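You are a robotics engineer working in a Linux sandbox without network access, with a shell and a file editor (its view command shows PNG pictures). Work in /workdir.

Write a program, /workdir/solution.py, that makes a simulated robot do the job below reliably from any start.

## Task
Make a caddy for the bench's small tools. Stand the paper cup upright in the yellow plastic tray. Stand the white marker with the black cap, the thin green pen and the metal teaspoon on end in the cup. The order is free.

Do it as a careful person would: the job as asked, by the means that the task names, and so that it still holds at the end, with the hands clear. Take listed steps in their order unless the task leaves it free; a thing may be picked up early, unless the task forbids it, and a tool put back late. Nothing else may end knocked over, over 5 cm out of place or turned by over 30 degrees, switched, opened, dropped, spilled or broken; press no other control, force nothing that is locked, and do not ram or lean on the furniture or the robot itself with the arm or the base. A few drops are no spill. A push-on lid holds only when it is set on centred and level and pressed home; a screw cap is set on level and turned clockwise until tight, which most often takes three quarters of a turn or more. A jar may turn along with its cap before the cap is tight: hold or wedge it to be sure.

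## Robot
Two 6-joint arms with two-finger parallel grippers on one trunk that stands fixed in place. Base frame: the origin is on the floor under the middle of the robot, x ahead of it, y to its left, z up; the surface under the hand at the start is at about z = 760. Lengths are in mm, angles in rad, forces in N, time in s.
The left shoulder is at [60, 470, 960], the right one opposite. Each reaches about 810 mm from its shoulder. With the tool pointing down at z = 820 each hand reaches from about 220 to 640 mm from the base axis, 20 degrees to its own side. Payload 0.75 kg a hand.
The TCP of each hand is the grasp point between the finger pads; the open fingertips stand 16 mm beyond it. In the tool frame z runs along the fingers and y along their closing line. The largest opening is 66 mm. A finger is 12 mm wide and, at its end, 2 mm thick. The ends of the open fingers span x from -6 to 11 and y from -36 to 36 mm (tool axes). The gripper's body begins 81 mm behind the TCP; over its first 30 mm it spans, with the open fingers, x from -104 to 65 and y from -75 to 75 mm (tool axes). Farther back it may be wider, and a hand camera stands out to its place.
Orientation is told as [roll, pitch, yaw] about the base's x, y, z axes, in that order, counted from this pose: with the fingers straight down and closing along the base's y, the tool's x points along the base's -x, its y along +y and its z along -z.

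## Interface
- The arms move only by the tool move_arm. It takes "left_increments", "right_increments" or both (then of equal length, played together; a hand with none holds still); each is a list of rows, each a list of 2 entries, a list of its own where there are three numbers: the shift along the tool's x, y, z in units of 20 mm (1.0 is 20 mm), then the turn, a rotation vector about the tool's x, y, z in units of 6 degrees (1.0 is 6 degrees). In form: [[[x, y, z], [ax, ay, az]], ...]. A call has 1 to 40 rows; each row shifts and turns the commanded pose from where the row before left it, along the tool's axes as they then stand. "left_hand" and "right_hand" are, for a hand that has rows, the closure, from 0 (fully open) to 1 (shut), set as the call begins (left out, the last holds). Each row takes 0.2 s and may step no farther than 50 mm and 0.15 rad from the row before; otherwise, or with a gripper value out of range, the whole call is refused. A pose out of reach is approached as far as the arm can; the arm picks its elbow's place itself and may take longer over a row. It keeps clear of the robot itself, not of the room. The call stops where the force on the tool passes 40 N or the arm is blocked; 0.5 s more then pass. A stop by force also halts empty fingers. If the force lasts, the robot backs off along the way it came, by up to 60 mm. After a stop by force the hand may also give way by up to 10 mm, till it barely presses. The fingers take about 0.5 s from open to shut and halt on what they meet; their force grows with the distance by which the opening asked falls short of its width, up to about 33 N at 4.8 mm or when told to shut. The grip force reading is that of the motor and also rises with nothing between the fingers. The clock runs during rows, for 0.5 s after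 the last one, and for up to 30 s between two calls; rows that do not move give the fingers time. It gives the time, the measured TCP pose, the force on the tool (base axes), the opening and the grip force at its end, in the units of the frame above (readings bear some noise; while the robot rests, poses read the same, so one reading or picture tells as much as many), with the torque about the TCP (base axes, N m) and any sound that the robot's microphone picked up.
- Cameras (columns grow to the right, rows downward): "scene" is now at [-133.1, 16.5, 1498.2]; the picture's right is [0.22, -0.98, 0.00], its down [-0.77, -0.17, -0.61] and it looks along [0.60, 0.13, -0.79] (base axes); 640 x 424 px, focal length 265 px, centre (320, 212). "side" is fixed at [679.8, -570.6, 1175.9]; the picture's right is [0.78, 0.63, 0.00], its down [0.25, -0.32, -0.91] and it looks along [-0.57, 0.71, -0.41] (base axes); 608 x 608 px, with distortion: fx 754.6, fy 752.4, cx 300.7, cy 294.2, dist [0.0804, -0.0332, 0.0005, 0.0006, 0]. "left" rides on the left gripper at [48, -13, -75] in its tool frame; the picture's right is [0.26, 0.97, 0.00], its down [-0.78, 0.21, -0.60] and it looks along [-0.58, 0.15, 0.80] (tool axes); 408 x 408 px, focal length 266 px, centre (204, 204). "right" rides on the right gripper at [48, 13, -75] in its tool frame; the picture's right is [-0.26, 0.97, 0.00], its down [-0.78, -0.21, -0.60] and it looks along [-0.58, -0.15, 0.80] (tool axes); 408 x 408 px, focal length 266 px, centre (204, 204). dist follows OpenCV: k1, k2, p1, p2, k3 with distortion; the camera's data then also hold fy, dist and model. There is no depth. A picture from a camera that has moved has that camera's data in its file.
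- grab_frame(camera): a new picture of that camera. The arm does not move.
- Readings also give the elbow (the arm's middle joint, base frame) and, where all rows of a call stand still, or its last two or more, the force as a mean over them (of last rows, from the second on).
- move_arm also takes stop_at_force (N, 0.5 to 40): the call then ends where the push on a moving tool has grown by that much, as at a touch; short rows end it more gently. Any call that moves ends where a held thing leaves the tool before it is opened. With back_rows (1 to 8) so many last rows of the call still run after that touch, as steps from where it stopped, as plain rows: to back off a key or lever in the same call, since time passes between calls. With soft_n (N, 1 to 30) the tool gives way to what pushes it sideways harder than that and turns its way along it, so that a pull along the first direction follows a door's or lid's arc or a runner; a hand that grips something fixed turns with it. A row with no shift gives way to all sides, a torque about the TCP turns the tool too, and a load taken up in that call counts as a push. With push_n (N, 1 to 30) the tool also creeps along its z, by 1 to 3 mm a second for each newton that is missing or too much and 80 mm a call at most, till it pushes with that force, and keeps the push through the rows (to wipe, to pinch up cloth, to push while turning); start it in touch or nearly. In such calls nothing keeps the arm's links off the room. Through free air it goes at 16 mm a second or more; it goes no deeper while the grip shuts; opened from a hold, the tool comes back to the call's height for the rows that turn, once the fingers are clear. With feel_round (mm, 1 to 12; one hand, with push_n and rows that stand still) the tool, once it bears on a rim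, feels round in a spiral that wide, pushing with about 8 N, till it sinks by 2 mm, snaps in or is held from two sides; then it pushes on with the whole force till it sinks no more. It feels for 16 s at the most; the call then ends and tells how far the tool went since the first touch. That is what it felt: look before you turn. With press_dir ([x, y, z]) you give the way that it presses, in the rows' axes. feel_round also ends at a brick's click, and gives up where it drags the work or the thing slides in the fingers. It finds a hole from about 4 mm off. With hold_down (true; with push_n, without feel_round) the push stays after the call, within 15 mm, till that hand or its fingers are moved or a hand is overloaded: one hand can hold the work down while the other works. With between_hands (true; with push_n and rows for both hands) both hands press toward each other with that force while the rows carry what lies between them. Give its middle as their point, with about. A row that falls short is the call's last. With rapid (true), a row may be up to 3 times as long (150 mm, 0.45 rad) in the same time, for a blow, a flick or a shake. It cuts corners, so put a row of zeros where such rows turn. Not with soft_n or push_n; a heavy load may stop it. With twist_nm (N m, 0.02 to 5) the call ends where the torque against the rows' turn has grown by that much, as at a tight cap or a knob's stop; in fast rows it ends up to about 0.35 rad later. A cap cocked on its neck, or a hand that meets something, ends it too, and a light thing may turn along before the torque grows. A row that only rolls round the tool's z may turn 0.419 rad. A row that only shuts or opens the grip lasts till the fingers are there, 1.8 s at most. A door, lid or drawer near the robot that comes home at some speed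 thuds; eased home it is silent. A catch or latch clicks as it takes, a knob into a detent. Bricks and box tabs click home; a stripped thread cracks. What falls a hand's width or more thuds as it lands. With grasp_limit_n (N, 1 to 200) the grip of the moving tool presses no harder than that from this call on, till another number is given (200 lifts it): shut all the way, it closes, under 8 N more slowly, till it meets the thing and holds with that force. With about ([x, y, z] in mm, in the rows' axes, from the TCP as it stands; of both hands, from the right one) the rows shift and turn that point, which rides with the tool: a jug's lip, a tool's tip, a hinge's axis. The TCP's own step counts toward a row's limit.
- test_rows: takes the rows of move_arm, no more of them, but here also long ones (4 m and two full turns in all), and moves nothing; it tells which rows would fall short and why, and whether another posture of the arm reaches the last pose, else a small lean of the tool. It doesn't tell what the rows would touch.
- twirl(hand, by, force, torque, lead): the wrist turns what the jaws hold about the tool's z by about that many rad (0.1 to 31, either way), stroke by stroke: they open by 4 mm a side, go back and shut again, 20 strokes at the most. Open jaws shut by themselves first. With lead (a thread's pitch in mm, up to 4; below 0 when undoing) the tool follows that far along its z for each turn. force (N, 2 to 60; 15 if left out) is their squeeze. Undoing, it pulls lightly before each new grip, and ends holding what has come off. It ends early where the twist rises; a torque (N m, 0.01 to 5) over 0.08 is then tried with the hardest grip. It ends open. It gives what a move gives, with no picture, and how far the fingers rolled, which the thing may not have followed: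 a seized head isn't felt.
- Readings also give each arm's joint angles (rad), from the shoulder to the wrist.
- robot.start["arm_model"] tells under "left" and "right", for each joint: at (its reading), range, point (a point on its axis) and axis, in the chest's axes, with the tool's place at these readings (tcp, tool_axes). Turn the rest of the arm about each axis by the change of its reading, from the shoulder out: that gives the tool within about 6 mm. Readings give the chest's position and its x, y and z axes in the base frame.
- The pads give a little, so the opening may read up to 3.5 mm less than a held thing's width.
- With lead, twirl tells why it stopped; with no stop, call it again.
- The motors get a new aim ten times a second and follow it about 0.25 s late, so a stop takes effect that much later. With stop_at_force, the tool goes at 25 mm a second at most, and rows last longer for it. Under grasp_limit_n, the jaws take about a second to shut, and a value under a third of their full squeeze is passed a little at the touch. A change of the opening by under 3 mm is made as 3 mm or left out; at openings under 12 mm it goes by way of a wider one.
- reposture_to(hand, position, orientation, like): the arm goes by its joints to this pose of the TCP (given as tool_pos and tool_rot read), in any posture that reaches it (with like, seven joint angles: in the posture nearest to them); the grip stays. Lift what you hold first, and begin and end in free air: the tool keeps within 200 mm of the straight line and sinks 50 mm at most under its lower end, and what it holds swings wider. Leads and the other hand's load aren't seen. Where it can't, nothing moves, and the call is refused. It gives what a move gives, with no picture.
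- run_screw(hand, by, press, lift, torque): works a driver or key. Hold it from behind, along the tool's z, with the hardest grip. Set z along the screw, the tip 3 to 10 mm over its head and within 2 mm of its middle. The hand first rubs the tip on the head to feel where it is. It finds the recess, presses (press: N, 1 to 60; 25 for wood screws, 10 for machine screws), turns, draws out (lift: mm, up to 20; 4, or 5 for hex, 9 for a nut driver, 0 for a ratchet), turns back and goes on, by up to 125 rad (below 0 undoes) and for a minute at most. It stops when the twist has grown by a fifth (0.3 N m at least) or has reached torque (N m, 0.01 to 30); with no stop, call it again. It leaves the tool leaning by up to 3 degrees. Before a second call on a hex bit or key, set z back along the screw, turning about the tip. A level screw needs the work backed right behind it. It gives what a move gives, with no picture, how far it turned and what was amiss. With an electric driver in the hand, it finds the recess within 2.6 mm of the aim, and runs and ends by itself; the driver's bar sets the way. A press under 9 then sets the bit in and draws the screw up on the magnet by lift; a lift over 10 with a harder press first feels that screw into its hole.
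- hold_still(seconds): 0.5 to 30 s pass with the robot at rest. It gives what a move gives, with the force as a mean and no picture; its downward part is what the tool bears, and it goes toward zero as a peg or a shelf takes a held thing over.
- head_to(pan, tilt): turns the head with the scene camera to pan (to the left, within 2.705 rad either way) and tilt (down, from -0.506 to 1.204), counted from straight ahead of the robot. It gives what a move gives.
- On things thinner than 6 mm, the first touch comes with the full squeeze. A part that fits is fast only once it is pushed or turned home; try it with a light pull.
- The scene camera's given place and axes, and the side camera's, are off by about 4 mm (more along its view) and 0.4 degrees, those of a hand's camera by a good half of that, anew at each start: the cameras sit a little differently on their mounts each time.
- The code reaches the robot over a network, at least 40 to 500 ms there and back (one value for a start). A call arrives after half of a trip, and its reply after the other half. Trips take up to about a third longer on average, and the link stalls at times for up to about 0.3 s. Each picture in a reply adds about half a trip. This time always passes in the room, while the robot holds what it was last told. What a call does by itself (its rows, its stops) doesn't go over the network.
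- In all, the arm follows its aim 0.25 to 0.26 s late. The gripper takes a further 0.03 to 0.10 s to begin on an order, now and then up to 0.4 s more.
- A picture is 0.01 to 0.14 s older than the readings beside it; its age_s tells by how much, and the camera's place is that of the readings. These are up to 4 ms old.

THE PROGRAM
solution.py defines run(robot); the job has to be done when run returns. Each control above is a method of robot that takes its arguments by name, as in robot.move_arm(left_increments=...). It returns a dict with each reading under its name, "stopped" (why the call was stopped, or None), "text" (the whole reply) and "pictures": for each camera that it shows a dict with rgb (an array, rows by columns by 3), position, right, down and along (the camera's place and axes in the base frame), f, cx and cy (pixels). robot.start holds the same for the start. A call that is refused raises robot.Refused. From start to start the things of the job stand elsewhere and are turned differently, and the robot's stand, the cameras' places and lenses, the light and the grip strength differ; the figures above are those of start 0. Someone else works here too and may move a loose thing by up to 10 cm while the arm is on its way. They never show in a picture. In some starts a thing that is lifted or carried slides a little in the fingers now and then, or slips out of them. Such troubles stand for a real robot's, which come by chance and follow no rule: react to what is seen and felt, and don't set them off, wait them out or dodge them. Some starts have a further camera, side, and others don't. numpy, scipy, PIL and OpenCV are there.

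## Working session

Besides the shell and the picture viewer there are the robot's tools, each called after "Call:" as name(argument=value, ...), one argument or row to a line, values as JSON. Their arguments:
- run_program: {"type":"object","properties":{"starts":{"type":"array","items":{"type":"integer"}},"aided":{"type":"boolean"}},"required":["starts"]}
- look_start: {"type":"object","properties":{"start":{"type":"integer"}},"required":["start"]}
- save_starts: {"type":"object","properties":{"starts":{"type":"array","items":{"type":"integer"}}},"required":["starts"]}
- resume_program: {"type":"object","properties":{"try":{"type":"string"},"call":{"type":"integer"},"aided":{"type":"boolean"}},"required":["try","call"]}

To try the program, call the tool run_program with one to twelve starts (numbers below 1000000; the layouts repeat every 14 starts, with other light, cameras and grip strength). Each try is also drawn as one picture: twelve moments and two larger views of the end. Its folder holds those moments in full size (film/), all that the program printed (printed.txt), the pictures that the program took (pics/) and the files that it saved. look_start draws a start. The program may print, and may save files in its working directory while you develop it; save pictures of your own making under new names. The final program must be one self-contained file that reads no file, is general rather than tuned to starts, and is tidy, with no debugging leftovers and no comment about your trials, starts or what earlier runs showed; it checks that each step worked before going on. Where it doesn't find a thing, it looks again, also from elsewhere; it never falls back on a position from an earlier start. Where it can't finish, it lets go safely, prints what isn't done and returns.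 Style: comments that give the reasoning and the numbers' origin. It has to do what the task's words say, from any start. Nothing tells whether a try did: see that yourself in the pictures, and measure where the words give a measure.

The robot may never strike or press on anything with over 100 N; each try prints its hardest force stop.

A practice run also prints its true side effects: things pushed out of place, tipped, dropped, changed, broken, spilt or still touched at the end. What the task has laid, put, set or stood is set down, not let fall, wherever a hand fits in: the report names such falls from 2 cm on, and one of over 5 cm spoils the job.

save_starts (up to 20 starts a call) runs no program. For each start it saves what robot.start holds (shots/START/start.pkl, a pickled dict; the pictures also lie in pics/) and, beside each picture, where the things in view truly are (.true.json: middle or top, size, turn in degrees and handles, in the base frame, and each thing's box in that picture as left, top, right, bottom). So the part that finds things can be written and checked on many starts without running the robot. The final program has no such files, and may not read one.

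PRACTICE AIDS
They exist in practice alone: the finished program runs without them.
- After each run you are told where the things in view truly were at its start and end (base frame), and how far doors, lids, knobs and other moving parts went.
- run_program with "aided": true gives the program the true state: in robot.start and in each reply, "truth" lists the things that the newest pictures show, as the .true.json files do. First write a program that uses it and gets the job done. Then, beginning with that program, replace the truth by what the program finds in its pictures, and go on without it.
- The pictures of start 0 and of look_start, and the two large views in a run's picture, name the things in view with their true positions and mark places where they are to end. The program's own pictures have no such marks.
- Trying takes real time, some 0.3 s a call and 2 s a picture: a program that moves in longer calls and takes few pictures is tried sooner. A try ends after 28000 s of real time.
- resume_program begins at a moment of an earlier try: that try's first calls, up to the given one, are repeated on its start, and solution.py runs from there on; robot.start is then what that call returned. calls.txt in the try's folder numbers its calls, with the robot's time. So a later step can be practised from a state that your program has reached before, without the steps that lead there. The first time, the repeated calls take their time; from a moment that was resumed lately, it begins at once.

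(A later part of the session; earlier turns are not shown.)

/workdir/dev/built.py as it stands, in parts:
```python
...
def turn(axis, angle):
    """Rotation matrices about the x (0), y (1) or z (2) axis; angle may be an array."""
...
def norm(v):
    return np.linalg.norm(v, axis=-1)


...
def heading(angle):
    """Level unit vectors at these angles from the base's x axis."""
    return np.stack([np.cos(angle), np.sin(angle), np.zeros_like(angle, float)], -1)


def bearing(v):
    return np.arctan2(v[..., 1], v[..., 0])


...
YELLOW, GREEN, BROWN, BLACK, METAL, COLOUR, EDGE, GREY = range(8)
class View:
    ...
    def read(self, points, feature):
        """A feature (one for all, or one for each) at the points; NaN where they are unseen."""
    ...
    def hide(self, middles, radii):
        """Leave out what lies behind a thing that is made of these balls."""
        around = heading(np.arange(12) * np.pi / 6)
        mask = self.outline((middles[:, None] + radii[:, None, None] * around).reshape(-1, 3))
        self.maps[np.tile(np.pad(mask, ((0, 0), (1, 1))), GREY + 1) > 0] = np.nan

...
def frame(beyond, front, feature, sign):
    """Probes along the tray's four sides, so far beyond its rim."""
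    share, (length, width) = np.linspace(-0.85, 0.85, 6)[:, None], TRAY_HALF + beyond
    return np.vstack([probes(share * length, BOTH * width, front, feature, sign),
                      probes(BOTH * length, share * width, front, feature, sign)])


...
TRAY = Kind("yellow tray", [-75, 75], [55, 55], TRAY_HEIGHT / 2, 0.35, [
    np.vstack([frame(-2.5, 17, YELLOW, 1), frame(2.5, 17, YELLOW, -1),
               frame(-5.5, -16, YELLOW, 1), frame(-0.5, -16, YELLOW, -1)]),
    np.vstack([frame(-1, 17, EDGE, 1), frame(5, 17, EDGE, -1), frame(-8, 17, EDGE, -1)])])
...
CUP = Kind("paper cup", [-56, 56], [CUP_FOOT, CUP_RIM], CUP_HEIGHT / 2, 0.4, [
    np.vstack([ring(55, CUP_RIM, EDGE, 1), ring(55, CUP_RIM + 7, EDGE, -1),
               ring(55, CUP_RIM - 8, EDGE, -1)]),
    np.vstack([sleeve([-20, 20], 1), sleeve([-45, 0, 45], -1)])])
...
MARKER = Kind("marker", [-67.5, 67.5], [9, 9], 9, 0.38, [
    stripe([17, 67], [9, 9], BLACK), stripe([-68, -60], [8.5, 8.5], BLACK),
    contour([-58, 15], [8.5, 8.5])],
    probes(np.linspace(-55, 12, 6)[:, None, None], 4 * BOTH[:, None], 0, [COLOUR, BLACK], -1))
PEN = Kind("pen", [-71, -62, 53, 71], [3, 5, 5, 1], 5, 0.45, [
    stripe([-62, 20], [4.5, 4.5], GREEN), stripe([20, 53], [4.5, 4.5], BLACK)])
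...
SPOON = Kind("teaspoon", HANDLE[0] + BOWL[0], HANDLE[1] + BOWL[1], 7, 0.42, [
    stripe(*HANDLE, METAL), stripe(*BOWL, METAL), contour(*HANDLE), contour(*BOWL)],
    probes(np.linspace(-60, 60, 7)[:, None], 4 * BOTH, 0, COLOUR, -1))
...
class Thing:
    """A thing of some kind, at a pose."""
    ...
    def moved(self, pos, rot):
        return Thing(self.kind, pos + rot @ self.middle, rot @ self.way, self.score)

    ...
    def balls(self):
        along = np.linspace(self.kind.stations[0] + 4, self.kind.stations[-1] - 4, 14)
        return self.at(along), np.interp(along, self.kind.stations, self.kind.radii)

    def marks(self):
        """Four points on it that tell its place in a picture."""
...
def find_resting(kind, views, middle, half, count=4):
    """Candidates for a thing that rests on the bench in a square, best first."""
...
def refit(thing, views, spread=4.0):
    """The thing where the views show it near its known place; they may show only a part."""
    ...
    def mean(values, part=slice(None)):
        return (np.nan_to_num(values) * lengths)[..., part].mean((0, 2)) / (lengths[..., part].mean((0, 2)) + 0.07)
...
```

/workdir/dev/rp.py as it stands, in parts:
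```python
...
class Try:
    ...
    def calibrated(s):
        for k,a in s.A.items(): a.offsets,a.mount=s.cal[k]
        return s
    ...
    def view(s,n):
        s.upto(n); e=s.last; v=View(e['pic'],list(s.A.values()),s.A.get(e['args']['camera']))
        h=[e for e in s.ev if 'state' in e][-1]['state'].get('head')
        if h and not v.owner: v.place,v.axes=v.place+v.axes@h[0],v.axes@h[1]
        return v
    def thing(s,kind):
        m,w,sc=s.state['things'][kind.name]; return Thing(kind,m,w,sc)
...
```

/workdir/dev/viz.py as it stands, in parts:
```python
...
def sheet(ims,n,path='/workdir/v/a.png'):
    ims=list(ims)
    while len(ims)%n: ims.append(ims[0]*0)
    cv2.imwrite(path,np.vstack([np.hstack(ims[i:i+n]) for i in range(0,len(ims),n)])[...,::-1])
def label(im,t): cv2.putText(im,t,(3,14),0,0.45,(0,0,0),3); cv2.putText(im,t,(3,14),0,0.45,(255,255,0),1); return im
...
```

View /workdir/v/a.png

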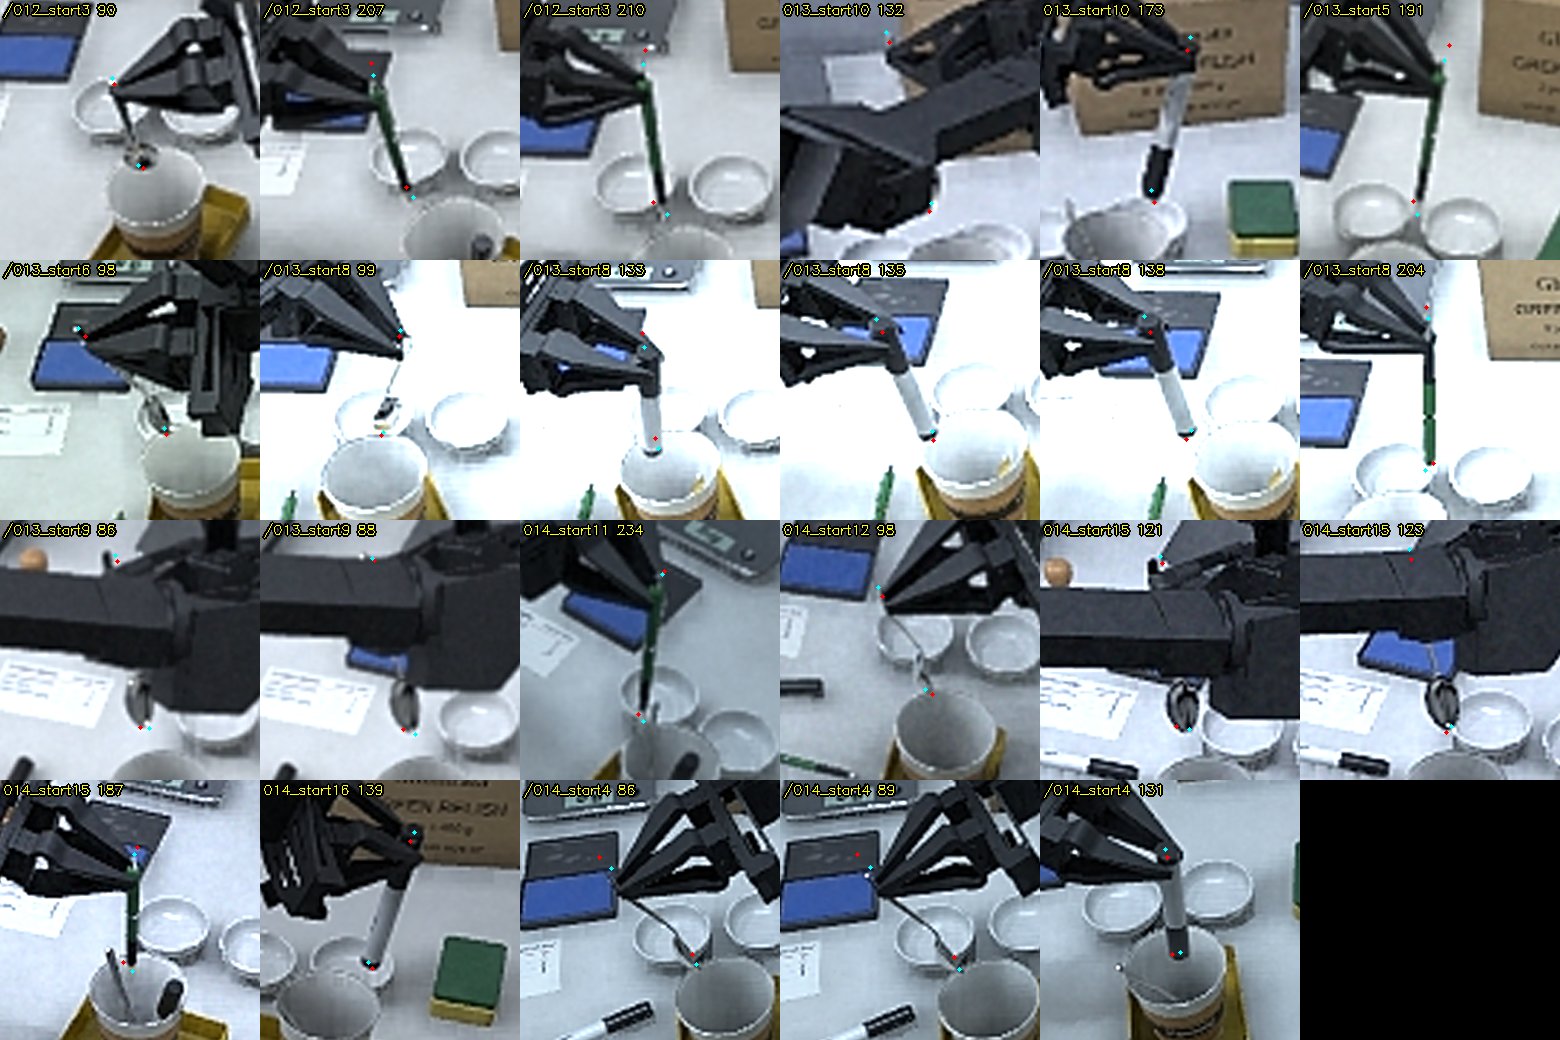

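```bash
cd /workdir/dev; cat > t_conf.py <<'E'
"""t_conf.py GLOB: scores of the hover / pre-close pictures at the known place, and at shifted places"""
from rp import *
rng=np.random.default_rng(0); R={}
for r in sorted(glob.glob(f'/workdir/runs/{sys.argv[1]}*')):
    t=Try(r).calibrated(); todo=[]
    for i,e in enumerate(t.ev):
        w=e.get('tag','x').split()
        if w[0] in('stand_rod','move_cup') and e['type']=='in': kind={'teaspoon':SPOON,'marker':MARKER,'pen':PEN}.get(w[-1],CUP)
        if w[0]=='reach_for' and e['type']=='out':
            todo.append((kind,'hover',[x['n'] for x in t.ev[:i] if x.get('pic')][-1])); todo.append((kind,'low',[x['n'] for x in t.ev[i:] if x.get('pic')][0]))
    for kind,tag,n in todo:
        v=t.view(n); k=t.thing(kind); f=refit(k,[v]); d=f.middle-k.middle
        across=norm(d) if kind is CUP else norm(np.cross(d,k.way))
        neg=[]
        for _ in range(3):
            a=rng.uniform(0,7); s=heading(np.array(a))*rng.uniform(25,70)
            if kind is not CUP and norm(np.cross(s,k.way))<18: continue
            neg.append(refit(Thing(kind,k.middle+s,k.way),[v]).score)
        R.setdefault((kind.name,tag),[]).append((f.score,across,abs(d@k.way),max(neg,default=0),r[-11:],n))
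for k,v in R.items():
    a=np.array([x[:4] for x in v]); print(k,'\n score',np.sort(a[:,0]).round(2),'\n across',np.sort(a[:,1]).round(0)[-5:],'along',np.sort(a[:,2]).round(0)[-5:],'neg',np.sort(a[:,3]).round(2)[-5:], min(v)[4:])
E
python t_conf.py '01[234]'
cat > t_headchk.py <<'E'
"""head check of the tray (cup hovering) and of the cup (rod hovering)"""
from rp import *
R={}
for r in sorted(glob.glob(f'/workdir/runs/{sys.argv[1]}*')):
    t=Try(r).calibrated(); todo=[]
    for i,e in enumerate(t.ev):
        w=e.get('tag','x').split()
        if w[0]=='reach_for' and e['type']=='out' and w[1]=='paper': todo.append((TRAY,[x['n'] for x in t.ev[i:] if x.get('pic') and x['args']['camera']=='scene'][0]))
        if w[0]=='measure_load' and e['type']=='in': todo.append((CUP,t.ev[i+1]['n'])); todo.append((TRAY,t.ev[i+1]['n']))
    for j,(kind,n) in enumerate(todo):
        v=t.view(n); k=t.thing(kind); f=refit(k,[v]); F=find_resting(kind,[v],k.middle,120); d=[norm((x.middle-k.middle)[:2]) for x in F]
        near=[x.score for x,y in zip(F,d) if y<15]; far=[x.score for x,y in zip(F,d) if y>=15]
        R.setdefault((kind.name,j==0),[]).append((f.score,norm(f.middle-k.middle),max(near,default=0),max(far,default=0),np.isfinite(v.read(k.marks(),GREY)).mean()))
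for k,v in R.items():
    a=np.array(v); a=a[np.argsort(a[:,2]-a[:,3])]; print(k); print(a[:14].T.round(2)); print('median',np.median(a,0).round(2),'max far',a[:,3].max())
E
python t_headchk.py '01[234]'
```

```text
('paper cup', 'hover') 
 score [1. 1. 1. 1. 1. 1. 1. 1. 1. 1. 1. 1. 1. 1.] 
 across [3. 3. 3. 4. 4.] along [0. 0. 0. 0. 0.] neg [0. 0. 0. 0. 0.] ('014_start15', 50)
('paper cup', 'low') 
 score [0. 0. 1. 1. 1. 1. 1. 1. 1. 1. 1. 1. 1. 1.] 
 across [2. 2. 3. 3. 3.] along [0. 0. 0. 0. 0.] neg [0. 0. 0. 0. 0.] ('014_start12', 51)
('teaspoon', 'hover') 
 score [0. 0. 0. 0. 0. 0. 0. 0. 0. 1. 1. 1. 1. 1. 1. 1.] 
 across [2. 2. 2. 2. 2.] along [3. 3. 3. 5. 5.] neg [0. 0. 0. 0. 0.] ('/013_start6', 84)
('teaspoon', 'low') 
 score [0. 0. 0. 0. 0. 0. 0. 0. 0. 0. 0. 0. 0. 0. 1. 1.] 
 across [2. 2. 2. 2. 3.] along [ 6.  6.  8.  8. 10.] neg [0. 0. 0. 0. 0.] ('/013_start8', 94)
('marker', 'hover') 
 score [0. 0. 1. 1. 1. 1. 1. 1. 1. 1. 1. 1. 1. 1. 1.] 
 across [1. 1. 1. 1. 2.] along [5. 5. 6. 6. 7.] neg [0. 0. 0. 0. 1.] ('/013_start8', 115)
('marker', 'low') 
 score [0. 0. 0. 0. 0. 0. 0. 0. 0. 0. 0. 1. 1. 1. 1.] 
 across [1. 1. 1. 1. 2.] along [6. 6. 7. 7. 9.] neg [0. 0. 0. 0. 0.] ('/013_start5', 126)
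('pen', 'hover') 
 score [1. 1. 1. 1. 1. 1. 1. 1. 1. 1. 1. 1. 1. 1. 1. 1. 1. 1. 1.] 
 across [2. 2. 2. 3. 5.] along [2. 2. 2. 3. 5.] neg [0. 0. 0. 0. 0.] ('/013_start0', 151)
('pen', 'low') 
 score [0. 1. 1. 1. 1. 1. 1. 1. 1. 1. 1. 1. 1. 1. 1. 1. 1. 1. 1.] 
 across [2. 2. 2. 3. 3.] along [ 5.  5.  6.  8. 10.] neg [0. 0. 0. 0. 0.] ('/012_start3', 153)
('yellow tray', True)
[[0. 0. 0. 0. 0. 0. 0. 0. 0. 0. 0. 0. 0. 0.]
 [3. 3. 3. 4. 4. 1. 2. 3. 3. 1. 4. 2. 3. 3.]
 [0. 0. 0. 0. 0. 0. 0. 0. 0. 0. 0. 0. 0. 0.]
 [0. 0. 0. 0. 0. 0. 0. 0. 0. 0. 0. 0. 0. 0.]
 [1. 1. 1. 1. 1. 1. 1. 1. 1. 1. 1. 1. 1. 1.]]
median [0. 3. 0. 0. 1.] max far 0.27536570048892217
('paper cup', False)
[[0. 0. 0. 0. 0. 0. 0. 0. 0. 0. 0. 0. 0. 0.]
 [3. 4. 2. 4. 4. 2. 3. 1. 2. 6. 6. 1. 5. 3.]
 [0. 0. 0. 0. 0. 0. 0. 0. 0. 0. 0. 0. 0. 0.]
 [0. 0. 0. 0. 0. 0. 0. 0. 0. 0. 0. 0. 0. 0.]
 [1. 1. 1. 1. 1. 1. 1. 1. 1. 1. 1. 1. 1. 1.]]
median [0. 2. 0. 0. 1.] max far 0.15704641699883115
('yellow tray', False)
[[0. 0. 0. 0. 0. 0. 0. 0. 0. 0. 0. 0. 0. 0.]
 [5. 3. 4. 2. 3. 4. 2. 2. 4. 4. 3. 3. 2. 2.]
 [0. 0. 0. 0. 0. 0. 0. 0. 0. 0. 0. 0. 0. 0.]
 [0. 0. 0. 0. 0. 0. 0. 0. 0. 0. 0. 0. 0. 0.]
 [1. 1. 1. 1. 1. 1. 1. 1. 1. 1. 1. 1. 1. 1.]]
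median [0. 3. 0. 0. 1.] max far 0.2496012030746813
```

```bash
cd /workdir/dev; sed -i '1a np_opts=1' t_conf.py t_headchk.py; sed -i 's/^R={}/R={}; np.set_printoptions(precision=2)/; s/; R={}$/; R={}; np.set_printoptions(precision=2)/' t_conf.py t_headchk.py; python t_conf.py '01[234]' | cut -c1-170;  python t_headchk.py '01[234]'
```

```text
('paper cup', 'hover') 
 score [0.58 0.6  0.64 0.67 0.67 0.68 0.7  0.72 0.72 0.73 0.73 0.75 0.76 0.76] 
 across [3. 3. 3. 4. 4.] along [0. 0. 0. 0. 0.] neg [0.2  0.22 0.22 0.26 0.26] ('014_start15', 50)
('paper cup', 'low') 
 score [0.42 0.46 0.51 0.52 0.52 0.52 0.54 0.55 0.6  0.62 0.63 0.65 0.66 0.69] 
 across [2. 2. 3. 3. 3.] along [0. 0. 0. 0. 0.] neg [0.19 0.2  0.2  0.29 0.29] ('014_start12', 51)
('teaspoon', 'hover') 
 score [0.38 0.39 0.43 0.45 0.45 0.46 0.47 0.48 0.49 0.53 0.56 0.56 0.64 0.64 0.65 0.65] 
 across [2. 2. 2. 2. 2.] along [3. 3. 3. 5. 5.] neg [0.17 0.19 0.19 0.28 0.33] ('/013_start6', 84)
('teaspoon', 'low') 
 score [0.33 0.35 0.37 0.37 0.39 0.4  0.41 0.41 0.43 0.47 0.48 0.48 0.49 0.5  0.56 0.58] 
 across [2. 2. 2. 2. 3.] along [ 6.  6.  8.  8. 10.] neg [0.14 0.15 0.16 0.16 0.2 ] ('/013_start8', 94)
('marker', 'hover') 
 score [0.46 0.49 0.51 0.51 0.56 0.57 0.59 0.61 0.63 0.66 0.67 0.68 0.72 0.74 0.79] 
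 across [1. 1. 1. 1. 2.] along [5. 5. 6. 6. 7.] neg [0.15 0.18 0.18 0.19 0.55] ('/013_start8', 115)
('marker', 'low') 
 score [0.37 0.38 0.38 0.41 0.41 0.43 0.44 0.45 0.47 0.48 0.5  0.52 0.55 0.6  0.72] 
 across [1. 1. 1. 1. 2.] along [6. 6. 7. 7. 9.] neg [0.18 0.23 0.24 0.28 0.49] ('/013_start5', 126)
('pen', 'hover') 
 score [0.66 0.74 0.74 0.74 0.75 0.75 0.77 0.77 0.78 0.8  0.8  0.83 0.84 0.86 0.87 0.87 0.88 0.88 0.94] 
 across [2. 2. 2. 3. 5.] along [2. 2. 2. 3. 5.] neg [0.   0.02 0.03 0.08 0.22] ('/013_start0', 151)
('pen', 'low') 
 score [0.   0.54 0.59 0.61 0.61 0.62 0.62 0.63 0.64 0.66 0.7  0.72 0.73 0.78 0.78 0.78 0.81 0.82 0.87] 
 across [2. 2. 2. 3. 3.] along [ 5.  5.  6.  8. 10.] neg [0.05 0.07 0.08 0.08 0.15] ('/012_start3', 153)
('yellow tray', True)
[[0.29 0.33 0.29 0.22 0.21 0.36 0.33 0.31 0.31 0.27 0.27 0.24 0.24 0.32]
 [3.07 2.51 2.59 4.47 4.17 1.42 1.96 3.2  2.51 1.42 4.01 2.13 2.93 2.74]
 [0.   0.27 0.22 0.21 0.2  0.31 0.25 0.28 0.29 0.19 0.27 0.23 0.21 0.24]
 [0.25 0.28 0.22 0.21 0.18 0.27 0.21 0.24 0.25 0.14 0.21 0.15 0.13 0.13]
 [1.   0.75 1.   1.   1.   1.   0.75 1.   1.   0.75 1.   1.   1.   0.75]]
median [0.29 2.66 0.23 0.21 1.  ] max far 0.27536570048892217
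('paper cup', False)
[[0.39 0.31 0.31 0.39 0.3  0.37 0.38 0.33 0.39 0.33 0.37 0.41 0.34 0.35]
 [2.65 4.1  2.36 4.32 4.36 1.71 2.73 1.01 1.7  5.94 5.51 1.05 4.83 2.67]
 [0.   0.   0.28 0.31 0.21 0.3  0.32 0.27 0.31 0.28 0.3  0.35 0.27 0.3 ]
 [0.11 0.06 0.16 0.15 0.06 0.14 0.14 0.08 0.12 0.08 0.1  0.15 0.06 0.09]
 [1.   1.   1.   1.   1.   1.   1.   1.   1.   1.   1.   1.   1.   1.  ]]
median [0.39 2.44 0.33 0.08 1.  ] max far 0.15704641699883115
('yellow tray', False)
[[0.25 0.18 0.27 0.2  0.26 0.24 0.28 0.25 0.28 0.29 0.21 0.25 0.29 0.21]
 [4.98 2.96 3.8  2.18 3.21 4.34 2.26 2.3  3.93 4.45 2.51 3.38 2.11 2.4 ]
 [0.25 0.18 0.26 0.2  0.25 0.23 0.25 0.25 0.25 0.28 0.21 0.24 0.28 0.21]
 [0.25 0.18 0.25 0.18 0.23 0.21 0.23 0.22 0.23 0.25 0.18 0.21 0.25 0.18]
 [1.   1.   1.   1.   1.   1.   1.   1.   1.   1.   1.   1.   1.   1.  ]]
median [0.25 3.   0.25 0.18 1.  ] max far 0.2496012030746813
```

```bash
cd /workdir/dev; cat > t_tray.py <<'E'
from rp import *
ims=[]; rng=np.random.default_rng(0)
for r in sorted(glob.glob(f'/workdir/runs/{sys.argv[1]}*')):
    t=Try(r).calibrated()
    i=[i for i,e in enumerate(t.ev) if e.get('tag','').startswith('reach_for paper') and e['type']=='out'][-1]
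    P=[x for x in t.ev[i:] if x.get('pic')]; n=P[1]['n']; v=t.view(n); h=t.view(n+1); k=t.thing(TRAY)
    st=[e for e in t.ev[i:] if e.get('tag','').startswith('let_go')][0]['state']['load']; cup=Thing(CUP,st[1],st[2]).moved(*v.owner.pose)
    out=[]
    for w in(v,h):
        m,rad=cup.balls(); w.hide(m,rad+5)
        f=refit(k,[w]); S=[heading(np.array(a))*d for a in np.arange(6) for d in(25,60)]
        def yel(th): 
            y=w.read(th.middle+frame(-9,10,0,0)[:,:3]@turn(2,bearing(th.way)).T,YELLOW); return np.nanmean(y>0.3),np.isfinite(y).mean()
        out.append(f"s{f.score:.2f} d{norm(f.middle-k.middle):.0f} yel {yel(k)[0]:.2f} seen {yel(k)[1]:.2f} neg yel {np.sort([yel(Thing(TRAY,k.middle+s,k.way))[0] for s in S])[-3:].round(2).tolist()}")
    print(r[-11:],*out,sep=' | ')
    ims.append(label(np.clip(v.rgb*1.2,0,255).astype(np.uint8)[::2,::2].copy(),r[-8:]))
sheet(ims,7)
E
python t_tray.py '01[234]'
```

```text
/012_start3 | s0.31 d2 yel 0.17 seen 0.17 neg yel [0.12, 0.12, 0.12] | s0.29 d2 yel 0.62 seen 0.62 neg yel [0.33, 0.33, 0.38]
/012_start7 | s0.34 d7 yel 0.25 seen 0.25 neg yel [0.21, 0.21, 0.42] | s0.29 d2 yel 0.71 seen 0.71 neg yel [0.38, 0.42, 0.54]
/013_start0 | s0.48 d1 yel 0.42 seen 0.42 neg yel [0.29, 0.29, 0.33] | s0.31 d3 yel 0.62 seen 0.62 neg yel [0.29, 0.46, 0.54]
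013_start10 | s0.29 d1 yel 0.17 seen 0.17 neg yel [0.12, 0.17, 0.17] | s0.27 d3 yel 0.71 seen 0.71 neg yel [0.46, 0.5, 0.58]
/013_start5 | s0.45 d5 yel 0.33 seen 0.33 neg yel [0.29, 0.29, 0.38] | s0.26 d5 yel 0.71 seen 0.71 neg yel [0.42, 0.46, 0.54]
/013_start6 | s0.35 d6 yel 0.17 seen 0.17 neg yel [0.21, 0.33, 0.46] | s0.26 d4 yel 0.67 seen 0.67 neg yel [0.42, 0.46, 0.54]
/013_start8 | s0.40 d2 yel 0.33 seen 0.33 neg yel [0.21, 0.21, 0.21] | s0.37 d2 yel 0.71 seen 0.71 neg yel [0.38, 0.5, 0.58]
/013_start9 | s0.39 d0 yel 0.42 seen 0.42 neg yel [0.25, 0.29, 0.29] | s0.35 d3 yel 0.67 seen 0.71 neg yel [0.42, 0.46, 0.5]
014_start11 | s0.51 d2 yel 0.58 seen 0.58 neg yel [0.33, 0.42, 0.46] | s0.32 d4 yel 0.79 seen 0.79 neg yel [0.5, 0.54, 0.62]
014_start12 | s0.29 d4 yel 0.21 seen 0.21 neg yel [0.12, 0.17, 0.21] | s0.35 d2 yel 0.62 seen 0.62 neg yel [0.38, 0.38, 0.54]
014_start13 | s0.49 d1 yel 0.33 seen 0.33 neg yel [0.25, 0.25, 0.25] | s0.33 d3 yel 0.67 seen 0.67 neg yel [0.29, 0.42, 0.58]
014_start15 | s0.47 d4 yel 0.58 seen 0.58 neg yel [0.25, 0.29, 0.46] | s0.36 d3 yel 0.79 seen 0.79 neg yel [0.54, 0.54, 0.62]
014_start16 | s0.25 d3 yel 0.12 seen 0.12 neg yel [0.04, 0.08, 0.08] | s0.38 d1 yel 0.83 seen 0.83 neg yel [0.5, 0.67, 0.83]
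/014_start4 | s0.47 d4 yel 0.33 seen 0.33 neg yel [0.21, 0.25, 0.33] | s0.35 d2 yel 0.62 seen 0.62 neg yel [0.33, 0.46, 0.54]
```

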